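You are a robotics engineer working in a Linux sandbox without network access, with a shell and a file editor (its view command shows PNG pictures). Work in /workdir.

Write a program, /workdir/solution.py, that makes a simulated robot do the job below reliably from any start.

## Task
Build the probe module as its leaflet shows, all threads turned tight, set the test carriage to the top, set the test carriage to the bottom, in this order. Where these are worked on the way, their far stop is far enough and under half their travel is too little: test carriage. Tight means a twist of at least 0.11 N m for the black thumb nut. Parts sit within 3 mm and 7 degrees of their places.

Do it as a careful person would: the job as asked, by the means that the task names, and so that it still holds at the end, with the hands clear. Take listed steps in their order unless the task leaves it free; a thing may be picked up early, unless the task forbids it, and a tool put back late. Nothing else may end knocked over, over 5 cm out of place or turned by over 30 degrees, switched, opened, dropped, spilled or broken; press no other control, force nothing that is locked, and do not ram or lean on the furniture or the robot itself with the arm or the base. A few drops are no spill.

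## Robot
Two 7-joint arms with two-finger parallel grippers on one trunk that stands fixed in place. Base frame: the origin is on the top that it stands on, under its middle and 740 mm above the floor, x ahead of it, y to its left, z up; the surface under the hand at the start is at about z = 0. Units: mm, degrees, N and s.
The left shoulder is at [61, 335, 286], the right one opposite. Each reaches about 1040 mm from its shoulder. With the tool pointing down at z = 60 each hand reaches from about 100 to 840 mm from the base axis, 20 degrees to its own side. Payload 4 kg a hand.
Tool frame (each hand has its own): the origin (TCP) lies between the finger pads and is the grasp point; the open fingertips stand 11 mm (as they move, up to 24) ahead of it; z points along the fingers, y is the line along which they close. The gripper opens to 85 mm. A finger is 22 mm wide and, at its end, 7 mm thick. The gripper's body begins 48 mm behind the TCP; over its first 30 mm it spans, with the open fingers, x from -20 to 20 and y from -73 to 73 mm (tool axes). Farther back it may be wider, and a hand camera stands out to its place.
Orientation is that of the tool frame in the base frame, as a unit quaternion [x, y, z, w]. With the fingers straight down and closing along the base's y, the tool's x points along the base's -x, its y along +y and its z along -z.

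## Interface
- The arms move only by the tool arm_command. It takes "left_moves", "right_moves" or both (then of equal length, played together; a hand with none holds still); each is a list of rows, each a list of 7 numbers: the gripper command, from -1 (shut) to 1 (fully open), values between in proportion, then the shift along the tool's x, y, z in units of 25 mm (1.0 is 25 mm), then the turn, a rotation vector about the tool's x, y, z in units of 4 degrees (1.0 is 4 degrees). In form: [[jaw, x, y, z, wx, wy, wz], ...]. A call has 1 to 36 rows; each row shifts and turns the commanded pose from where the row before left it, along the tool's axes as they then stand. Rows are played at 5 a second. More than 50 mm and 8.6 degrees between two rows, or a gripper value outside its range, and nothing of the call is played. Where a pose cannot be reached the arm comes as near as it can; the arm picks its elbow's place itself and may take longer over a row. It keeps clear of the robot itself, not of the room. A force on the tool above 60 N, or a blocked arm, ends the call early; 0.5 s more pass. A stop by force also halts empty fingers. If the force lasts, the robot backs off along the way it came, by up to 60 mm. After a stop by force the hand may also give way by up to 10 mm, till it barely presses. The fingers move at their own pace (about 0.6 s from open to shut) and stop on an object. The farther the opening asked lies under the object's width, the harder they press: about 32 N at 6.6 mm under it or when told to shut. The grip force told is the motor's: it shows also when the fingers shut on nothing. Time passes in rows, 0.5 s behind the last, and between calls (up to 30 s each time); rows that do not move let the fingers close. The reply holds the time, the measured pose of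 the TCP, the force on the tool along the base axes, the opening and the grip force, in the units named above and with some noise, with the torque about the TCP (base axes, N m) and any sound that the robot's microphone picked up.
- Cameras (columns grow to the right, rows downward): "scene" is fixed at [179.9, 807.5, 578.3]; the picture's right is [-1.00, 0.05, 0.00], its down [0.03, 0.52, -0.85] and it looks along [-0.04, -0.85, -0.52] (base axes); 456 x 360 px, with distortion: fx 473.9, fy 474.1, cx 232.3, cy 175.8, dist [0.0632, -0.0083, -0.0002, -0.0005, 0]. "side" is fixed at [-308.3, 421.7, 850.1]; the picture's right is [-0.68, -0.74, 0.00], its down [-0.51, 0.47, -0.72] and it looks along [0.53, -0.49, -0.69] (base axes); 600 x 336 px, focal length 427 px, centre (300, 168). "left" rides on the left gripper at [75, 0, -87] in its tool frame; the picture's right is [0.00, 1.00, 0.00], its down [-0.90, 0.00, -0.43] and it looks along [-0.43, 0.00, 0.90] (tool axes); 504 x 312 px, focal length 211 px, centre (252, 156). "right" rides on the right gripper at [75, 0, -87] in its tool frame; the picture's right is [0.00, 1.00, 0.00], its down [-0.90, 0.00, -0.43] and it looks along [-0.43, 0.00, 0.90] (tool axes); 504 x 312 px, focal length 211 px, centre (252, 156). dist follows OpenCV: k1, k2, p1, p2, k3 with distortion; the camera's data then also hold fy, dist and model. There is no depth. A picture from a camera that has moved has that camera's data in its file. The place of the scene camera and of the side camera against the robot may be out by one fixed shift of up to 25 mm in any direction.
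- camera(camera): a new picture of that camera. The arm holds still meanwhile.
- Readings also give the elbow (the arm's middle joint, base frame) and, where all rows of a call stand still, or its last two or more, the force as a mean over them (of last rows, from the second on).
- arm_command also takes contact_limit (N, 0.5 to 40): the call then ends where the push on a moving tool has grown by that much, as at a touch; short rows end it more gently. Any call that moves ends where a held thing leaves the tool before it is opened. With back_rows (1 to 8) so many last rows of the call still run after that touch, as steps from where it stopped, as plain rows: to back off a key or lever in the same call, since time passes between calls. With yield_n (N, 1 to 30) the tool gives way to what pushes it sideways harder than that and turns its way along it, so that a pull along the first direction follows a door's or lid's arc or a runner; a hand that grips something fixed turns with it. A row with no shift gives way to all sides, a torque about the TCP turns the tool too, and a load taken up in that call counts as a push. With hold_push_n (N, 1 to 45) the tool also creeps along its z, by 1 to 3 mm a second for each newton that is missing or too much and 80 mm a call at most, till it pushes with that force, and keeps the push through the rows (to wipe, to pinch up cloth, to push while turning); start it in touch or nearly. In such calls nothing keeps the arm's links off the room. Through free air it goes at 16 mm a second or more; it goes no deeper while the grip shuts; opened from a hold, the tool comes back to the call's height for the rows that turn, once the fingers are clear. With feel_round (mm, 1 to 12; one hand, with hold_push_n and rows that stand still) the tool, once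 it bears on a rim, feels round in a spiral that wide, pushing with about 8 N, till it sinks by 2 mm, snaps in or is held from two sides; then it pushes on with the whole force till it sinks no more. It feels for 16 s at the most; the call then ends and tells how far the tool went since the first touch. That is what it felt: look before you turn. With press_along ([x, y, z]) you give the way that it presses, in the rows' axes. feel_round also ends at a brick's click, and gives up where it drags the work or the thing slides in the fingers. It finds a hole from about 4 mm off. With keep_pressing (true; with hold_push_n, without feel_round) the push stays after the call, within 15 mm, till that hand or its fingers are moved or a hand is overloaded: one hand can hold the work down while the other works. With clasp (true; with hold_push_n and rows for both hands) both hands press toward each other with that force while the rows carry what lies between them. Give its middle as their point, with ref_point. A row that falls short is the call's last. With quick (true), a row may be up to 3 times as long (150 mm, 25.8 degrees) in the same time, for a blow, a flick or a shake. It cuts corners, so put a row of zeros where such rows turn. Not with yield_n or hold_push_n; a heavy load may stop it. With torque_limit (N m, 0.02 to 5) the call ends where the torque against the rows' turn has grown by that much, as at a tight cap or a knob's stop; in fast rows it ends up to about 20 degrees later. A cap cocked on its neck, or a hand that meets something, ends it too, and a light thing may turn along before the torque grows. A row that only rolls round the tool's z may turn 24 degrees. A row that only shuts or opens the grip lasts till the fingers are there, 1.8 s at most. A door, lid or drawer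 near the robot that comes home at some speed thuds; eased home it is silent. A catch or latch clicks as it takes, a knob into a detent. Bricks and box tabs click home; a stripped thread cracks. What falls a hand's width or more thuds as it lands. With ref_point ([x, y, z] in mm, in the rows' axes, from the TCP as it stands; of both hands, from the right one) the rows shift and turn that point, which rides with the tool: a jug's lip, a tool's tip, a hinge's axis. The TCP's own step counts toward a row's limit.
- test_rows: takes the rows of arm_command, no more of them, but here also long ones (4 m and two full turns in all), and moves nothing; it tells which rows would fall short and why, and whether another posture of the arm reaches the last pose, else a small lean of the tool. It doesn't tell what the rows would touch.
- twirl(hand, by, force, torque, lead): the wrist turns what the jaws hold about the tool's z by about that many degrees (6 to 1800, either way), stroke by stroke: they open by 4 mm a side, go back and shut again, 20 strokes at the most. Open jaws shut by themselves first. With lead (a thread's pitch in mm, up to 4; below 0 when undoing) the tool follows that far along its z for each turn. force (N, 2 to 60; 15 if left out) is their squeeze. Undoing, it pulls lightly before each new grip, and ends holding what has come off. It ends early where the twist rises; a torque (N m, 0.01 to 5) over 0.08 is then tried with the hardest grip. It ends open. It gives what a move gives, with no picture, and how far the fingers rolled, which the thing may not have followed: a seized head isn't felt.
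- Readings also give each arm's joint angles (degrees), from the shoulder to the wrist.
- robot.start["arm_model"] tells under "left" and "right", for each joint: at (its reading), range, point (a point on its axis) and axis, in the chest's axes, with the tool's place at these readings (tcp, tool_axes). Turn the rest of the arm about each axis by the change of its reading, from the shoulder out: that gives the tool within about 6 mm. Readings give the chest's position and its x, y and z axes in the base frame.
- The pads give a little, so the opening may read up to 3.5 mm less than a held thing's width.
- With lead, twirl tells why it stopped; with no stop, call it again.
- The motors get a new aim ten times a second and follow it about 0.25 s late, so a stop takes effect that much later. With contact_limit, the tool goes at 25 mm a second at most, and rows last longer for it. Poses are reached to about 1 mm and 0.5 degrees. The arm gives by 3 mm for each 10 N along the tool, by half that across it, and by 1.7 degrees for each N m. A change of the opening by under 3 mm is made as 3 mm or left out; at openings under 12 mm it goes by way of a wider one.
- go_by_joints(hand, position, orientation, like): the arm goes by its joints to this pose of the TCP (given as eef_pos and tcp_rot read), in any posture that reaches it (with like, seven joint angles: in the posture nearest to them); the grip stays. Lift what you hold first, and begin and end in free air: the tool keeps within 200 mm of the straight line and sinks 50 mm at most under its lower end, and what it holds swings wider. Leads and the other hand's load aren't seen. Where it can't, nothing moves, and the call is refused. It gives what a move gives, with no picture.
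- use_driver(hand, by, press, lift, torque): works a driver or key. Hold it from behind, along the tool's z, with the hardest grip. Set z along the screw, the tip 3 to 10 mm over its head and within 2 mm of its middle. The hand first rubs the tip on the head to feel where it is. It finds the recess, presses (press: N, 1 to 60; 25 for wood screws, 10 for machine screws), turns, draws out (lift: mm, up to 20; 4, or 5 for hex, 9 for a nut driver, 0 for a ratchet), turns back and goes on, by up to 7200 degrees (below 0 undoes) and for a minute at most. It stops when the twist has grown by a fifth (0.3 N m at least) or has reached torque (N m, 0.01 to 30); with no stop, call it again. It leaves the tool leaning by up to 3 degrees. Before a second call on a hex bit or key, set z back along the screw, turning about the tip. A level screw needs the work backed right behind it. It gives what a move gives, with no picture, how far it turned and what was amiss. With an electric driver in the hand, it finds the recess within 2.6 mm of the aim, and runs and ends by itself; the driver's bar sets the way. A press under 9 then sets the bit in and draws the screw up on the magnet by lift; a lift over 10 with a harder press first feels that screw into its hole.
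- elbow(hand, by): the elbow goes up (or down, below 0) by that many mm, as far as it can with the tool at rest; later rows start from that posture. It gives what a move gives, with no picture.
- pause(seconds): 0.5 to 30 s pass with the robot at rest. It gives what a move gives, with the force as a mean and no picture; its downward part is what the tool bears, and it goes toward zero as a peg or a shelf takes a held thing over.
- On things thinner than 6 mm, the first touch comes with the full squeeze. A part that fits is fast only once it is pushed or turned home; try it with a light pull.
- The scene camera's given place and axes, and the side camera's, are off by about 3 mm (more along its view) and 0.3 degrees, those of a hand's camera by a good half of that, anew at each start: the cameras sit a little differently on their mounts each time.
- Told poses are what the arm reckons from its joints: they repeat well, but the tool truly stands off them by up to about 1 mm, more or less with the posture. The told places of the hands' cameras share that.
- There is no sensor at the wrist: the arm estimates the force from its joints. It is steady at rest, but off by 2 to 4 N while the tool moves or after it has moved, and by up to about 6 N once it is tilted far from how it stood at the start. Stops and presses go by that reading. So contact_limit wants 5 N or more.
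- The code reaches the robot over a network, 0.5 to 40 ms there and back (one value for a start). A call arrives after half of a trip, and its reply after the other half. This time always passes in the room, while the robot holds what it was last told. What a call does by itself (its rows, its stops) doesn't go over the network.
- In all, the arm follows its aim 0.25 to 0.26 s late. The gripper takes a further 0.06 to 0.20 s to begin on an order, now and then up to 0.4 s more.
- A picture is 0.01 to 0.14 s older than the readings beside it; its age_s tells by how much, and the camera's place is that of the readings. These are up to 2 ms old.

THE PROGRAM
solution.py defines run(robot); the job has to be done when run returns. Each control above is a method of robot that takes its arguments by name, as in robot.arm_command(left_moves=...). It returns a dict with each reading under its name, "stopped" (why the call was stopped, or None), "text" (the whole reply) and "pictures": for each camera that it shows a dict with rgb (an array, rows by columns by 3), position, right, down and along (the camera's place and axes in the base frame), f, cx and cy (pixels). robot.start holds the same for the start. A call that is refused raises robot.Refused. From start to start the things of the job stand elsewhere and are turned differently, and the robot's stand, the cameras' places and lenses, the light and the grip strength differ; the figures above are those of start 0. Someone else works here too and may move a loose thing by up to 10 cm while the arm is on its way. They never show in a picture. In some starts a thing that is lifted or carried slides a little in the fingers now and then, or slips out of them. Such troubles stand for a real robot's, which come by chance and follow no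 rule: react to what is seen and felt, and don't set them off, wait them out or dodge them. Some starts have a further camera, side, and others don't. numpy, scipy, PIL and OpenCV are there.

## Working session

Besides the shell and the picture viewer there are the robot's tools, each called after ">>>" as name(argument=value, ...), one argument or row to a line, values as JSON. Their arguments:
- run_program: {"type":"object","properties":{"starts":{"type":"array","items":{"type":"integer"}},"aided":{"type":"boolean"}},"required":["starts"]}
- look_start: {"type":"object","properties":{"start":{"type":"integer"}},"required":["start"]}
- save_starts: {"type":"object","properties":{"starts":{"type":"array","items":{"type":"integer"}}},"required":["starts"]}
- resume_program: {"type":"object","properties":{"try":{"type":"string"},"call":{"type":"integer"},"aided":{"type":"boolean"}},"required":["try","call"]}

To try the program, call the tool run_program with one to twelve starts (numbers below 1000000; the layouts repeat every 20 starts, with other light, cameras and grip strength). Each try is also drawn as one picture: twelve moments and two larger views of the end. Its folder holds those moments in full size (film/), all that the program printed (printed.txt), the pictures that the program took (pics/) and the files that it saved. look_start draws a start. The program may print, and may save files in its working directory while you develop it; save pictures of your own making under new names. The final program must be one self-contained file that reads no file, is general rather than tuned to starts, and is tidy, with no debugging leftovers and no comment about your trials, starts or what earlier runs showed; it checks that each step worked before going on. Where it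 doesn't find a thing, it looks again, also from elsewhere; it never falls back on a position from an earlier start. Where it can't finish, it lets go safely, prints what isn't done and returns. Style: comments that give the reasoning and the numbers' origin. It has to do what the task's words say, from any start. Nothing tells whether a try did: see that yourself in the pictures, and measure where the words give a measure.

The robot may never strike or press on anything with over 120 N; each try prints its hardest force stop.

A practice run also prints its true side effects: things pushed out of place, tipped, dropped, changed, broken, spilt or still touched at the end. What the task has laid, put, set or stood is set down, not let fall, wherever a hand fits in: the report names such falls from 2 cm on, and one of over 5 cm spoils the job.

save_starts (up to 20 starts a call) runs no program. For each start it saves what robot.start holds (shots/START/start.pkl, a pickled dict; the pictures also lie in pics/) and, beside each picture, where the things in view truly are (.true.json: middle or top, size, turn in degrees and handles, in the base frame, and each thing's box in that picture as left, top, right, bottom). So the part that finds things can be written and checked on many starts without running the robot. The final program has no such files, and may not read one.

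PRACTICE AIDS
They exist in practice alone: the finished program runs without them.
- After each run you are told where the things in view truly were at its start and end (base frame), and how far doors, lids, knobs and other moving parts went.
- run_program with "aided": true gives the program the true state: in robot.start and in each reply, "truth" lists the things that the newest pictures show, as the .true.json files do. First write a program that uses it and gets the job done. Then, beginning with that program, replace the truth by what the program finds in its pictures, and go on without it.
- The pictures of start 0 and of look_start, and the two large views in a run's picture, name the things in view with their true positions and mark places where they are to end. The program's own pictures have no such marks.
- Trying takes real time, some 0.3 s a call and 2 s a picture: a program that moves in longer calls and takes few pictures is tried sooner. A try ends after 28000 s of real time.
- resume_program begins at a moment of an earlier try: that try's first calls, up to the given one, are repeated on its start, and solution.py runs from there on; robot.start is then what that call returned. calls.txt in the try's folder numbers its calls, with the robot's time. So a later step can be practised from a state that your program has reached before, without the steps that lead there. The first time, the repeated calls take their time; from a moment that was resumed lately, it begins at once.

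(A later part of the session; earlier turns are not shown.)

```bash
cd /workdir && cat dev/see.py dev/arm.py
```

```text
# ----------------------------------------------------------------------------- seeing

def finger_edges():
    """The sharp edges of the wide-open fingers and of the palm, in the tool frame."""
    lines = [((11, 44, 7.6), (11, 49, 7.6)), ((-9, 42.85, 11.15), (7, 42.85, 11.2)), ((-11, 42.85, -24), (-11, 42.85, 8)),
             ((11, 44.2, -24), (11, 44.15, 7)), ((11, 49.4, -24), (11, 49.4, 0)), ((11, 45, -26.45), (11, 49, -26.45)),
             ((12, 8.5, -49.6), (12, 14.5, -49.6)), ((12, 1.5, -51.25), (12, 6.5, -49.9))]
    return joined([stroke(np.multiply(a, [1, side, 1]), np.multiply(b, [1, side, 1]), 1.2) for a, b in lines for side in (1, -1)])


Edges = namedtuple("Edges", "points pixels normals")


class View:
    """A picture, the true place of the camera that took it, and the hand that shows in it."""

    def __init__(self, picture, camera, own=()):
        self.rgb, self.camera, self.own = np.asarray(picture["rgb"], np.float32), camera, list(own)
        self.f = picture["f"]
        self.centre = np.array([picture["cx"], picture["cy"]]) - 0.5    # the told centre counts from the pixels' corner
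        self.size = np.array(self.rgb.shape[1::-1])

    def project(self, points):
        local = (points - self.camera.p) @ self.camera.R
        return local[..., :2] / np.maximum(local[..., 2:], 1) * self.f + self.centre

    def inside(self, pixels):
        return ((pixels > 3) & (pixels < self.size - 4)).all(-1)

    def shows(self, points, others=()):
        """Which points lie in the picture with neither the hand nor one of the other things before them."""
        seen = self.inside(self.project(points))
        for thing in [*self.own, *others]:
            if seen.any():
                back = thing.pose.inverse
                seen[seen] = thing.shape.hit(back @ self.camera.p, back @ points[seen], 0.7).min(1) > 1
        return seen

    def edges(self, points, ways):
        """Edge points in the picture; those of edges that point at the camera are left out."""
        pixels = self.project(points)
        along = self.project(points + 0.1 * ways) - pixels
        keep = np.linalg.norm(along, axis=1) * np.linalg.norm(points - self.camera.p, axis=1) > 0.03 * self.f
        return Edges(points[keep], pixels[keep], unit(along[keep])[:, ::-1] * [1, -1])

    def outline(self, thing, others=()):
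        eye = thing.pose.inverse @ self.camera.p
        points, ways = thing.shape.outline(eye)
        seen = thing.shape.hit(eye, points).min(1) > 1
        points, ways = thing.pose @ points[seen], ways[seen] @ thing.pose.R.T
        seen = self.shows(points, others)
        return self.edges(points[seen], ways[seen])

    @cached_property
    def gradient(self):
        smooth = cv2.GaussianBlur(self.rgb, (0, 0), 0.6)
        return cv2.Scharr(smooth, -1, 1, 0) / 32, cv2.Scharr(smooth, -1, 0, 1) / 32

    @cached_property
    def faint(self):
        """The gradient below which an edge is not told from grain and soft shadows: three times the usual one."""
        gx, gy = self.gradient
        return float(np.sqrt(9 * np.median((gx * gx + gy * gy).sum(2)) + 4))

    @cached_property
    def grain(self):
        """The edge direction at each pixel as (cos, sin) of twice its angle, fading where the edge is faint."""
        gx, gy = self.gradient
        xx, yy, xy = (gx * gx).sum(2), (gy * gy).sum(2), (gx * gy).sum(2)
        return np.dstack([xx - yy, 2 * xy]) / (xx + yy + self.faint ** 2)[..., None]

    def agreement(self, edges, shifts):
        """For each shift of a thing, how well (-1 to 1) each of its edge points lies on an edge of its own direction."""
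        nx, ny = edges.normals.T
        found = sample(self.grain, self.project(edges.points + shifts[:, None]))
        return found[..., 0] * (nx * nx - ny * ny) + found[..., 1] * 2 * nx * ny

    def offsets(self, edges, reach):
        """How far along its normal each point has to go to the picture's nearest edge, and how sure that edge is."""
        steps = np.arange(-reach - 0.5, reach + 0.6, 0.25)
        where = edges.pixels[:, None] + steps[:, None] * edges.normals[:, None]
        gx, gy = (sample(g, where, cv2.INTER_CUBIC) for g in self.gradient)
        nx, ny = edges.normals.T[..., None, None]
        across, along = np.linalg.norm(gx * nx + gy * ny, axis=2), np.linalg.norm(gx * ny - gy * nx, axis=2)
        middle = across[:, 2:-2]
        peak = (middle >= across[:, 1:-3]) & (middle > across[:, 3:-1]) & (middle > 2 * along[:, 2:-2])
        merit = peak * np.sqrt(middle) * np.exp(-(steps[2:-2] / reach) ** 2)
        best = merit.argmax(1) + 2
        before, top, after = (across[np.arange(len(best)), best + k] for k in (-2, 0, 2))
        between = np.clip((before - after) / 2 / np.minimum(before - 2 * top + after, -1e-6), -1, 1)
        return steps[best] + between / 2, (merit.max(1) > 0) * top ** 2 / (top ** 2 + 4 * self.faint ** 2)


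def sample(image, pixels, how=cv2.INTER_LINEAR):
    return cv2.remap(image, pixels.astype(np.float32), None, how)


def fit(pose, edges_at, views, spread, axes=np.eye(3), reaches=(3, 2, 1.5, 1.5)):
    """Moves a pose till the edges that `edges_at(pose, view)` gives lie on the pictures' edges.

    `spread` is how far off the pose may be: mm along the `axes`, then degrees about them.
    """
    prior = np.diag(1 / np.square(spread, dtype=float))
    step = np.zeros(6)
    fitted = pose
    for reach in reaches:
        normal, pull = prior.copy(), -prior @ step
        for view in views:
            edges = edges_at(fitted, view)
            if len(edges.points) < 4:
                continue
            offset, sure = view.offsets(edges, reach)
            # An edge is good to 0.3 px, and some four neighbouring points share their error.
            weight = sure / (1 + (offset / (0.3 * reach)) ** 2) ** 2 / (4 * 0.3 ** 2)
            local = view.camera.inverse @ edges.points
            slope = np.column_stack([edges.normals, -(edges.normals * local[:, :2]).sum(1) / local[:, 2]])
            slope = slope * view.f / local[:, 2:] @ view.camera.R.T
            jacobian = np.hstack([slope @ axes, np.radians(np.cross(edges.points - fitted.p, slope) @ axes)])
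            normal += jacobian.T @ (jacobian * weight[:, None])
            pull += jacobian.T @ (weight * offset)
        step += np.linalg.solve(normal, pull)
        fitted = Pose(pose.p + axes @ step[:3], turn(axes @ step[3:], 1) @ pose.R)
    return fitted


def camera_mount(pictures, nominal):
    """Where a hand's camera truly sits on the tool, from where the open fingers show in its pictures."""
    points, ways = finger_edges()
    points, ways = nominal.inverse @ points, ways @ nominal.R
    views = [View(picture, Pose()) for picture in pictures]
    # The mount is off by about 1 mm across the view, 2 mm along it and 0.1 degrees.
    shifts = lattice(np.arange(-4, 4.1, 0.5), np.arange(-4, 4.1, 0.5), np.arange(-7, 7.1))
    score = sum(view.agreement(view.edges(points, ways), shifts).mean(1) for view in views)
    seen = fit(Pose(shifts[score.argmax()]), lambda pose, view: view.edges(pose @ points, ways), views,
               [1, 1, 2, 0.1, 0.1, 0.1])
    return nominal @ seen.inverse


def match(thing, views, others=(), shifts=np.zeros((1, 3))):
    """For each shift of a thing, the share of its outline that the pictures bear out."""
    total, count = np.zeros(len(shifts)), 0
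    for view in views:
        edges = view.outline(thing, others)
        if len(edges.points):
            total += view.agreement(edges, shifts).sum(1)
            count += len(edges.points)
    return total / max(count, 25)


def refine(thing, views, others, spread, axes=np.eye(3), search=4.0):
    """The thing's pose by these pictures, looked for within `search` mm of where it is thought to be, and its match."""
    ticks = [np.arange(-search, search + 0.1, max(0.8, search / 8)) if s > 1 else [0] for s in spread[:3]]
    shifts = lattice(*ticks) @ axes.T
    start = thing.pose.shifted(shifts[match(thing, views, others, shifts).argmax()])
    pose = fit(start, lambda pose, view: view.outline(Thing(thing.shape, pose), others), views, spread, axes)
    return pose, match(Thing(thing.shape, pose), views, others)[0]


# ----------------------------------------------------------------------------- the arms

class Trouble(Exception):
    """A step did not go as planned."""


class Link:
    """The robot and its latest readings."""

    def __init__(self, robot):
        self.robot, self.start, self.readings = robot, robot.start, robot.start

    def call(self, control, **arguments):
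        try:
            self.readings = getattr(self.robot, control)(**arguments)
        except self.robot.Refused as refusal:
            raise Trouble(f"{control} was refused: {refusal}") from None
        return self.readings["stopped"]


class Arm:
    """One arm with its hand and camera."""

    FAST = (45, 8)    # mm and degrees a row, just under the controller's limit

    def __init__(self, link, name):
        self.link, self.name = link, name
        start = link.start
        self.chain = Chain(start["arm_model"][name], np.array(start["chest position"], float))
        self.side = np.sign(self.chain.shoulder[1])
        self.asked = 85.0    # the opening last asked for
        self.part = self.grip = None    # what the hand holds, and its pose in the tool frame
        self.aim = self.pose    # the pose last commanded, which rows count from
        picture = start["pictures"][name]
        self.nominal = self.pose.inverse @ self.told(picture)
        self.mount = camera_mount([picture], self.nominal)

    def reading(self, what):
        return np.array(self.link.readings[f"{self.name}_{what}"], float)

    @property
    def pose(self):
        return Pose(self.reading("eef_pos"), Rotation.from_quat(self.reading("tcp_rot")).as_matrix())

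    @property
    def joints(self):
        return self.reading("joint angles")

    @property
    def opening(self):
        return float(self.reading("gripper_width"))

    @property
    def hand(self):
        return gripper(int(np.clip(round(self.opening), 0, 85)))

    @staticmethod
    def told(picture):
        axes = np.array([picture["right"], picture["down"], picture["along"]]).T
        return Pose(picture["position"], Rotation.from_matrix(axes).as_matrix())

    def picture(self):
        return self.link.robot.camera(camera=self.name)["pictures"][self.name]

    def view(self, picture):
        tool = self.told(picture) @ self.nominal.inverse
        view = View(picture, tool @ self.mount, [Thing(self.hand, tool)])
        view.tool = tool
        return view

    def look(self):
        return self.view(self.picture())

    def play(self, poses, rest=1, **options):
        """One row to each pose, then rows that stand still, so that the readings after them are settled."""
        jaw, rows = self.asked / 42.5 - 1, []
        for pose in poses:
            step = self.aim.inverse @ pose
            rows.append([jaw, *(step.p / 25).tolist(), *(Rotation.from_matrix(step.R).as_rotvec(degrees=True) / 4).tolist()])
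            self.aim = pose
        rows += [[jaw, 0, 0, 0, 0, 0, 0]] * rest
        for first in range(0, len(rows), 36):
            stopped = self.link.call("arm_command", **{f"{self.name}_moves": rows[first:first + 36]}, **options)
            if stopped or "hold_push_n" in options:
                self.aim = self.pose
                return stopped
        return None

    def slide(self, *stations, pace=FAST):
        """Goes straight from station to station through free air."""
        poses = [self.aim]
        for station in stations:
            poses += poses[-1].way_to(station, *pace)
        stopped = self.play(poses[1:])
        if stopped:
            raise Trouble(f"the {self.name} arm was stopped: {stopped}")
        if np.linalg.norm(self.pose.p - stations[-1].p) > 5:
            raise Trouble(f"the {self.name} arm fell short")

    def swing(self, posture):
        """Goes to a posture by the joints."""
        p, R = (a[0] for a in self.chain.forward(posture)[:2])
        stopped = self.link.call("go_by_joints", hand=self.name, position=p.tolist(),
                                 orientation=Rotation.from_matrix(R).as_quat().tolist(), like=posture.tolist())
        self.aim = self.pose if stopped else Pose(p, R)
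        if stopped:
            raise Trouble(f"the {self.name} arm was stopped: {stopped}")

    def set_opening(self, opening):
        self.asked = float(opening)
        return self.play([], rest=2)

    def limbs(self, postures):
        """Balls of about LIMB mm along the upper arm, the forearm and the wrist, for each posture."""
        tcp, tool, points, _ = self.chain.forward(postures)
        corners = [points[:, 1], points[:, 3], points[:, 5], tcp - 190 * tool[:, :, 2]]
        shares = [np.linspace(0.4, 1, 6), np.linspace(0.15, 1, 7), np.linspace(0.25, 1, 4)]
        return np.concatenate([a[:, None] + t[:, None] * (b - a)[:, None] for a, b, t in zip(corners, corners[1:], shares)], 1)

    def as_things(self):
        """The arm as it stands, for the other one to keep clear of."""
        balls = self.limbs(self.joints)[0]
        limbs = Shape([rod(50, z - 45, z + 45, at=(x, y)) for x, y, z in balls], 100)
        return [Thing(limbs, Pose()), Thing(self.hand, self.pose)]


# ----------------------------------------------------------------------------- planning moves

LIMB = np.repeat([50.0, 46.0, 40.0], [6, 7, 4])
SWIVELS = np.arange(-75.0, 76, 15)    # of the elbow about the line from shoulder to wrist; 0 is elbow up


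def limb_gaps(arm, postures, things):
    balls = arm.limbs(postures)
    gap = balls[..., 2].copy()
    for thing in things:
        if thing.shape.radius > 40:
            gap = np.minimum(gap, thing.distance(balls))
    return (gap - LIMB).min(1)


def reach(arm, routes, things, start=None):
    """For each route (a list of tool poses), the posture to begin it in, and a cost in seconds; inf where there is none.

    Rows keep the elbow near its swivel, so a route is checked with one swivel throughout.
    """
    count, stations = len(routes), len(routes[0])
    p = np.repeat([pose.p for route in routes for pose in route], len(SWIVELS), 0)
    R = np.repeat([pose.R for route in routes for pose in route], len(SWIVELS), 0)
    q, error = arm.chain.postures(p, R, np.tile(SWIVELS, count * stations))
    slack = np.minimum(q - arm.chain.range[:, 0], arm.chain.range[:, 1] - q).min(1)
    good = (error < 2) & (slack > 4) & (q[:, 3] > 20)
    gap = np.zeros(len(q))
    if good.any():
        gap[good] = limb_gaps(arm, q[good], things)
    strain = np.where(good & (gap > 8), 0.4 * np.maximum(15 - slack, 0) + 0.15 * np.maximum(30 - gap, 0), np.inf)
    q = q.reshape(count, stations, len(SWIVELS), 7)
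    cost = strain.reshape(q.shape[:3]).max(1) + np.abs(SWIVELS) / 30
    cost[(np.abs(np.diff(q, axis=1)) > 50).any((1, 3))] = np.inf
    cost += np.abs(q[:, 0] - (arm.joints if start is None else start)).max(-1) / 40
    best = cost.argmin(1)
    return q[np.arange(count), 0, best], cost[np.arange(count), best]


def hand_gaps(shape, poses, things, load=None):
    """The gap between the hand (and a `load` in its frame) and the bench or the nearest thing, at each tool pose."""
    gap = np.minimum(clearance(shape, poses, things), [(pose @ shape.skin)[:, 2].min() for pose in poses])
    if load:
        gap = np.minimum(gap, hand_gaps(load.shape, [pose @ load.pose for pose in poses], things))
    return gap


def way_is_clear(arm, a, b, things):
    """Whether the arm passes from one posture to another, all joints moving evenly, with 15 mm to spare."""
    count = int(np.abs(b - a).max() / 3) + 3
    postures = np.linspace(a, b, count)
    tcp, tool = arm.chain.forward(postures)[:2]
    load = arm.part and Thing(arm.part.shape, arm.grip)
    gap = np.minimum(hand_gaps(arm.hand, [Pose(p, R) for p, R in zip(tcp, tool)], things, load), limb_gaps(arm, postures, things))
    # An end that is nearer than that to something is left or reached without coming nearer still.
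    steps = 0.5 * np.arange(count)
    wanted = np.minimum(15, np.minimum(gap[0] + steps, gap[-1] + steps[::-1]) - 1)
    return bool((gap >= wanted).all() and tcp[:, 2].min() > min(tcp[0, 2], tcp[-1, 2]) - 40)


def travel(arm, goal, things):
    """Takes the arm to a posture, by way of postures above its start and its goal where the direct way is not clear."""

    def detours(posture):
        tcp, tool = arm.chain.forward(posture)[:2]
        shifts = np.array([[0, 0, 70], [-60, 0, 70], [0, 0, 160], [-90, 0, 160], [-60, 120, 160], [-60, -120, 160], [0, 0, 280]])
        q, error = arm.chain.settle(np.tile(posture, (len(shifts), 1)), tcp + shifts, tool, rounds=8)
        within = ((q > arm.chain.range[:, 0] + 3) & (q < arm.chain.range[:, 1] - 3)).all(1)
        return [posture, *q[within & (error < 2)]]

    @lru_cache(None)
    def clear(a, b):
        return way_is_clear(arm, np.array(a), np.array(b), things)

    start = arm.joints
    ways = [list(dict.fromkeys(map(tuple, (start, a, b, goal)))) for a in detours(start) for b in detours(goal)]
    ways.sort(key=lambda way: np.abs(np.diff(way, axis=0)).max(1, initial=0).sum() + 30 * len(way))
    for way in ways:
        if all(clear(a, b) for a, b in zip(way, way[1:])):
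            for a, b in zip(np.array(way), np.array(way[1:])):
                # Long swings go in pieces, since the controller refuses those that leave the straight line by much.
                for posture in np.linspace(a, b, int(np.abs(b - a)[:6].max() / 70) + 2)[1:]:
                    arm.swing(posture)
            return
    raise Trouble(f"no clear way for the {arm.name} arm")
```

```bash
cd /workdir && cat dev/e6.py dev/e7.py tmp/lib.py tmp/fake.py
```

```text
import json,glob,time,pickle
np.set_printoptions(precision=2,suppress=True,linewidth=170)
NAMES={'brass guide bush':BUSH,'red probe plunger':PLUNGER,'blue coil spring':SPRING,'green sensor board':BOARD,'small square motor':MOTOR,'spacer tube':TUBE,'white module cover':COVER,'yellow encoder wheel':WHEEL,'black thumb nut':NUT}
class Job:
    def __init__(s,robot,start):
        s.link=Link(robot); s.link.start=s.link.readings=pickle.load(open(f'/workdir/shots/{start}/start.pkl','rb')); s.arms=[Arm(s.link,n) for n in('left','right')]
        if 'left_eef_pos' in robot.start: s.link.readings=robot.start
        else: s.link.call('pause',seconds=.5)
        for a in s.arms: a.aim=a.pose; a.asked=min(85,a.opening)
        T={}
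        for f in glob.glob(f'/workdir/shots/{start}/pics/*.true.json'):
            for t in json.load(open(f))['things']: T[t['name']+str(t['centre'])]=t
        T=list(T.values()); get=lambda n:[t for t in T if t['name']==n]
        c=get('test carriage')[0]['centre']; S=Pose([c[0]-69.7,c[1]+2,0])
        s.carriage=Thing(CARRIAGE,S); l=get('probe module leaflet')[0]
        s.fixed=[s.carriage,Thing(COLUMN,S),Thing(WALL,S),Thing(MAST,Pose()),Thing(LEAFLET,Pose([*l['centre'][:2],0],turn(UP,l['yaw']+90.))@Pose([-96.5,0,0]))]+[Thing(ARM_FOOT,Pose(a.chain.shoulder)) for a in s.arms]
        s.parts=[]
        for n,k in NAMES.items():
            for t in get(n): s.parts.append(Part(k,Pose([*t['centre'][:2],0],turn(UP,t['yaw']+(90. if k in(COVER,BOARD) else 0.)))))
        s.fixed.append(Thing(HOLDER,[p for p in s.parts if p.kind is BOARD][0].pose))
        s.active=None
    def log(s,*a): print(f"[{s.link.readings['time']:6.1f}]",*a)
    def things(s,*but): return [t for t in s.fixed+s.parts if t.pose is not None and t not in but]
    def around(s,arm,*but): return s.things(*but)+[t for a in s.arms if a is not arm for t in a.as_things()]
    def park(s,arm):
        travel(arm,np.array([0,-10,0,65,0,105,140.]),s.around(arm))
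    def use(s,arm):
        if s.active is not arm:
            s.park([a for a in s.arms if a is not arm][0]); s.active=arm
    def grasp_pose(s,part,R):
        k=part.kind; down=-R[2,2]; side=abs(R[2,0]); g=part.pose@np.array([0,0,k.low])
        c=g+UP*(10*down+11*side); return Pose(c-R[:,2]*(fingertip(k.width)-10),R)
    def plan_pick(s,part,pitches=(0,)):
        k=part.kind; yaws=np.arange(0,360,15.) if not k.period else part.pose.yaw+k.heading+np.arange(0,360,min(k.period,180))
        opening=int(max(k.width+14,16)); things=s.things(part); opts=[]
        G=[(pt,s.grasp_pose(part,pointing(y,pt*1.))) for y in yaws for pt in pitches]
        routes=[]
        for pt,g in G:
            hover=g@Pose([0,0,-max(45,75-g.p[2]+fingertip(k.width))]); routes.append([hover@Pose([-70,0,-10]) if pt==0 else hover,hover,g])
        for arm in s.arms:
            q,c=reach(arm,routes,things)
            opts+=[(c[i]+abs(G[i][0])/5+(0 if arm is s.active else 4),i,arm,q[i]) for i in range(len(G)) if np.isfinite(c[i])]
        opts.sort(key=lambda o:o[0]); best=None
        for c,i,arm,q in opts:
            if best and c>best[0]: break
            a,h,g=routes[i]; gap=hand_gaps(gripper(opening),h.way_to(g,15,8),things).min(); high=hand_gaps(gripper(opening),[a]+a.way_to(h,25,8),s.things()).min()
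            if gap<1.5 or high<6: continue
            c+=max(0,8-clearance(gripper(opening),[g],things)[0])
            if not best or c<best[0]: best=(c,arm,q,routes[i],opening,gap)
        return best
    def pick(s,part,pitches=(0,)):
        t0=time.time(); c,arm,q,(a,h,g),opening,gap=s.plan_pick(part,pitches); s.log('PICK',part.kind.name,arm.name,'yaw',round(g.yaw),'tilt',round(180-g.tilt),'q',q.round(),'gap',round(gap,1),'cpu',round(time.time()-t0,1))
        s.use(arm); travel(arm,q,s.around(arm)); s.log('there',arm.pose.p-a.p)
        arm.asked=opening; arm.play([],rest=3); s.log('settled',arm.pose.p-a.p,arm.opening); v=[arm.look()]
        if a is not h: arm.slide(h); v.append(arm.look())
        old=part.pose; rel=old.inverse@g
        for vv in v: p,m=refine(part,[vv],s.things(part),[3,3,.01,.01,.01,3 if part.kind.period else .01]); s.log('  single',p.p-old.p,round(p.yaw-old.yaw,2),round(m,2))
        part.pose,m=refine(part,v,s.things(part),[3,3,.7,.01,.01,3 if part.kind.period else .01]); s.log('  both',part.pose.p-old.p,round(m,2))
        g=part.pose@rel; near=g@Pose([0,0,-25]); arm.slide(near); s.log('near',arm.pose.p-near.p)
        st=arm.play(near.way_to(g,5,8),contact_limit=8); s.log('down',st,arm.pose.p-g.p,arm.reading('wrist_force'))
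        arm.grip=arm.pose.inverse@part.pose; arm.grip=Pose(arm.grip.p*[1,0,1],(g.inverse@part.pose).R)
        st=arm.set_opening(0); s.log('shut',st,arm.opening,arm.reading('gripper_force'),arm.pose.p-g.p,arm.reading('wrist_force'))
        arm.part=part; part.pose=None
        if g.tilt>175: arm.slide(arm.pose.shifted([0,0,25]),pace=(8,8)); arm.slide(h.shifted([0,0,30]))
        else: arm.slide(g.shifted([0,0,4]),h.shifted([0,0,4]),pace=(10,8)); arm.slide(h.shifted([0,0,60]))
        s.inhand(arm,arm.look()); return arm
    def inhand(s,arm,v):
        t=Thing(arm.part.shape,v.tool@arm.grip); out=[]
        for sp in([3,.5,.01,.01,.01,.01],[3,.5,3,.01,3,.01]):
            p,m=refine(t,[v],[],sp,v.tool.R); d=v.tool.inverse@p; out+=[d.p-arm.grip.p,Rotation.from_matrix(d.R@arm.grip.R.T).as_rotvec(degrees=True)[1].round(1),round(m,2)]
        s.log('  in hand',*out,'w',arm.opening)
    def place(s,arm,x):
        part=arm.part;k=part.kind; yaws=np.arange(0,360,k.period or 7.5); things=s.things()
        def route(y):
            seat=s.carriage.pose@Pose([x,0,k.seat],turn(UP,y*1.)); t=seat@arm.grip.inverse; h=t.shifted([0,0,146-k.seat]); return [h.shifted([(35 if x<10 else -30)-x,0,0]),h,t]
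        routes=[route(y) for y in yaws]; q,c=reach(arm,routes,things); opening=int(max(k.width+7,12)); best=None
        for i in np.argsort(c)[:np.isfinite(c).sum()]:
            a,h,t=routes[i]; gap=hand_gaps(gripper(opening),[a,h]+h.way_to(t,15,8),things).min(); cc=c[i]+max(0,8-gap)+abs(wrap(t.yaw))/30
            if gap>.3 and(not best or cc<best[0]): best=(cc,i,gap)
        _,i,gap=best; a,h,t=routes[i]; s.log('PLACE yaw',round(t.yaw),'q',q[i].round(),'gap',round(gap,1))
        travel(arm,q[i],s.around(arm)); arm.play([],rest=1); v=[arm.look()]; arm.slide(h); v.append(arm.look())
        for vv in v: s.inhand(arm,vv); vv.own.append(Thing(part.shape,vv.tool@arm.grip))
        S=s.carriage.pose; others=s.things(s.carriage)
        for vv in v: p,m=refine(s.carriage,[vv],others,[1,1,.01,.01,.01,.2]); s.log('  stand single',p.p-S.p,round(p.yaw,2),round(m,2))
        p,m=refine(s.carriage,v,others,[1,1,.7,.01,.01,.2]); s.log('  stand both',p.p-S.p,round(p.yaw,2),round(m,2))
        t=p@S.inverse@t; up=lambda z:t.shifted([0,0,z]); d=k.mouth-k.seat
        arm.slide(up(max(d+5,82 if k is COVER else 0))); s.log('over',arm.pose.p-t.p); arm.look()
        P=[arm.aim]
        for z,st in((d+2,4),(d-3,1.5),(2,4),(-2,1.2)): P+=P[-1].way_to(up(z),st,8)
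        if k is NUT: P=[arm.aim]+arm.aim.way_to(up(d-6),1.2,8)
        st=arm.play(P[1:],contact_limit=8); s.log('insert',st,arm.pose.p-t.p,arm.reading('wrist_force'),s.link.readings['text'][-200:] if st else '')
        if k is NUT: return t,opening
        if arm.pose.p[2]-t.p[2]>2:
            arm.look(); st=arm.play([],rest=3,hold_push_n=k.push+4,feel_round=4); s.log('feel',st,arm.pose.p-t.p,arm.reading('wrist_force'),s.link.readings['text'])
        st=arm.play([],rest=5,hold_push_n=k.push); s.log('press',st,arm.pose.p-t.p,arm.reading('wrist_force'),arm.opening,s.link.readings['text'] if k is BUSH else '')
        F=arm.reading('wrist_force'); arm.slide(arm.pose.shifted([0,0,max(0,F[2]-2)*.3])); s.log('ease',arm.pose.p-t.p,arm.reading('wrist_force'))
        arm.set_opening(opening); s.log('open',arm.pose.p-t.p,arm.reading('wrist_force'),arm.opening); arm.part=None
        part.pose=S@Pose([x,0,k.seat],turn(UP,yaws[i]*1.)); part.seated=True
        arm.slide(up(30),pace=(10,8)); arm.slide(Pose([*t.p[:2],175],t.R)); v=arm.look()
        p,m=refine(part,[v],s.things(part),[2,2,2,.01,.01,.01]); s.log('  seated',p.p-part.pose.p,round(m,2))
def setup(robot,n):
    j=Job(robot,0)
    for k,x in STEPS[:n]:
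        part=max([p for p in j.parts if p.kind is k and not p.seated],key=lambda p:j.carriage.distance(p.middle))
        part.pose=j.carriage.pose@Pose([x,0,k.seat+(4 if k is WHEEL else 0)]); part.seated=True
    return j
def goto(j,arm,P):
    q,c=reach(arm,[[P]],j.things()); print('cost',c); travel(arm,q[0],j.around(arm)); arm.play([],rest=1)
def run(robot):
    j=setup(robot,8); L,R=j.arms; j.active=L; S=j.carriage.pose
    cover=[p for p in j.parts if p.kind is COVER][0]; cover.pose=Pose([190,-350,0],turn(UP,147+90.))
    t=S@Pose([POCKET_X,0,101+24+6],pointing(0.)); L.set_opening(10); goto(j,L,t.shifted([0,0,50])); L.slide(t)
    st=L.play(t.way_to(t.shifted([0,0,-9]),1.2,8),contact_limit=6); j.log('touch',L.pose.p-S.p,L.reading('wrist_force'))
    for f in(10,20,35):
        L.play([],rest=8,hold_push_n=f); j.log('push',f,L.pose.p-S.p,L.reading('wrist_force'))
    L.slide(t.shifted([0,0,60])); j.use(R); R.set_opening(85)
    for P in(Pose([10,-75,95],pointing(90.,50.)),Pose([-5,-65,75],pointing(90.,58.))):
        goto(j,R,S@P); R.look()
    arm=j.pick(cover); j.place(arm,0.)
    nut=max([p for p in j.parts if p.kind is NUT],key=lambda p:j.carriage.distance(p.middle)); arm=j.pick(nut); j.place(arm,-STUD_X); arm.look()
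import sys,json,glob,pickle,time,os
for _m in ('head','geom','chain','models','see','find'):
    if os.path.exists(f'/workdir/dev/{_m}.py'): exec(compile(open(f'/workdir/dev/{_m}.py').read(),_m+'.py','exec'))
np.set_printoptions(precision=2,suppress=True,linewidth=170)
_a=np.radians(25.5)
NOM=Pose([75,0,-87.3],np.array([[0,1,0],[-np.cos(_a),0,-np.sin(_a)],[-np.sin(_a),0,np.cos(_a)]]).T)
def pic(f):
    c=json.load(open(f[:-4]+'.json')); c['rgb']=cv2.imread(f)[...,::-1]; return c
def told(c): return Pose(c['position'],Rotation.from_matrix(np.array([c['right'],c['down'],c['along']]).T).as_matrix())
_mounts={}
def view(f,opening=85):
    d=os.path.dirname(f); arm='left' if 'left' in f else 'right'
    if (d,arm) not in _mounts: _mounts[d,arm]=camera_mount([pic(f'{d}/000_{arm}.png')],NOM)
    c=pic(f); tool=told(c)@NOM.inverse; v=View(c,tool@_mounts[d,arm],[Thing(gripper(opening),tool)]); v.name=f; return v
def overlay(v,things,s=2,crop=None,size=None,occl=True):
    E=[v.outline(t,[o for o in things if o is not t] if occl else []) for t in things]
    if crop is None: M=np.array([[s,0,s/2-.5],[0,s,s/2-.5]],float); sz=(504*s,312*s)
    else:
        c=v.project(crop.middle); h=np.abs(v.project(crop.pose@crop.shape.skin)-c).max()+8; s=size/2/h; M=np.array([[s,0,size/2-s*c[0]],[0,s,size/2-s*c[1]]]); sz=(size,size)
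    im=cv2.warpAffine((255*(v.rgb[...,::-1]/255.)**.75).astype(np.uint8),M,sz,flags=cv2.INTER_CUBIC)
    for e in E:
        if not len(e.points): continue
        a=v.agreement(e,np.zeros((1,3)))[0]
        for p,w in zip(e.pixels,a): cv2.circle(im,tuple((M[:,:2]@p+M[:,2]).round().astype(int).tolist()),1,(0,220,0) if w>.4 else (0,0,255),-1)
    return im
def sheet(ims,cols,out='/workdir/tmp/a.png'):
    ims=list(ims)
    while len(ims)%cols: ims.append(0*ims[0])
    cv2.imwrite(out,np.vstack([np.hstack(ims[i:i+cols]) for i in range(0,len(ims),cols)]))
# kinematic stand-in for the robot: checks planning code without the simulator
import pickle,numpy as np,sys,time,copy
from scipy.spatial.transform import Rotation
sys.path.insert(0,'/workdir'); import solution as S
class Fake:
    class Refused(Exception): pass
    def __init__(s,n):
        s.start=pickle.load(open(f'/workdir/shots/{n}/start.pkl','rb')); s.r=dict(s.start); s.width=None
        s.ch={a:S.Chain(s.start['arm_model'][a],np.array(s.start['chest position'])) for a in('left','right')}
    def pose(s,a): return S.Pose(s.r[a+'_eef_pos'],Rotation.from_quat(s.r[a+'_tcp_rot']).as_matrix())
    def put(s,a,P,q):
        s.r=dict(s.r); s.r[a+'_eef_pos']=P.p; s.r[a+'_tcp_rot']=Rotation.from_matrix(P.R).as_quat(); s.r[a+'_joint angles']=q
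        rg=s.ch[a].range
        if ((q<rg[:,0])|(q>rg[:,1])).any(): print('  !!! joint limit',a,q.round())
    def arm_command(s,left_moves=None,right_moves=None,**k):
        for a,rows in(('left',left_moves),('right',right_moves)):
            if rows is None: continue
            assert 1<=len(rows)<=36
            P=s.pose(a); q=np.array(s.r[a+'_joint angles'],float)
            for r in rows:
                r=np.array(r); assert np.linalg.norm(r[1:4])<=2 and -1<=r[0]<=1 and (np.linalg.norm(r[4:])<=2.15 or (abs(r[6])<=6 and not r[1:6].round(6).any())),r
                P=P@S.Pose(r[1:4]*25,S.turn(r[4:],4.)); q=s.ch[a].settle(q,P.p,P.R)[0][0]
            s.put(a,P,q); s.r[a+'_gripper_width']=max((r[0]+1)*42.5,(s.width or (lambda a:15))(a) if r[0]==-1 else 0); s.r['time']+=len(rows)*.2+.5
        return s.r
    def go_by_joints(s,hand,position,orientation,like):
        dq=np.abs(np.array(like)-s.r[hand+'_joint angles']).max()
        s.put(hand,S.Pose(position,Rotation.from_quat(orientation).as_matrix()),np.array(like)); s.r['time']+=dq/20+1; return s.r
    def pause(s,seconds): return s.r
    def camera(s,camera):
        p0=s.start['pictures'][camera]; T0=S.Pose(s.start[camera+'_eef_pos'],Rotation.from_quat(s.start[camera+'_tcp_rot']).as_matrix()); C=s.pose(camera)@T0.inverse@S.Arm.told(p0)
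        return {'pictures':{camera:dict(p0,position=C.p,right=C.R[:,0],down=C.R[:,1],along=C.R[:,2],rgb=np.full_like(p0['rgb'],128))}}
if __name__=='__main__':
    S.refine=lambda t,*a,**k:(t.pose,1.)
    t=time.time(); S.run(Fake(0)); print(time.time()-t)
```

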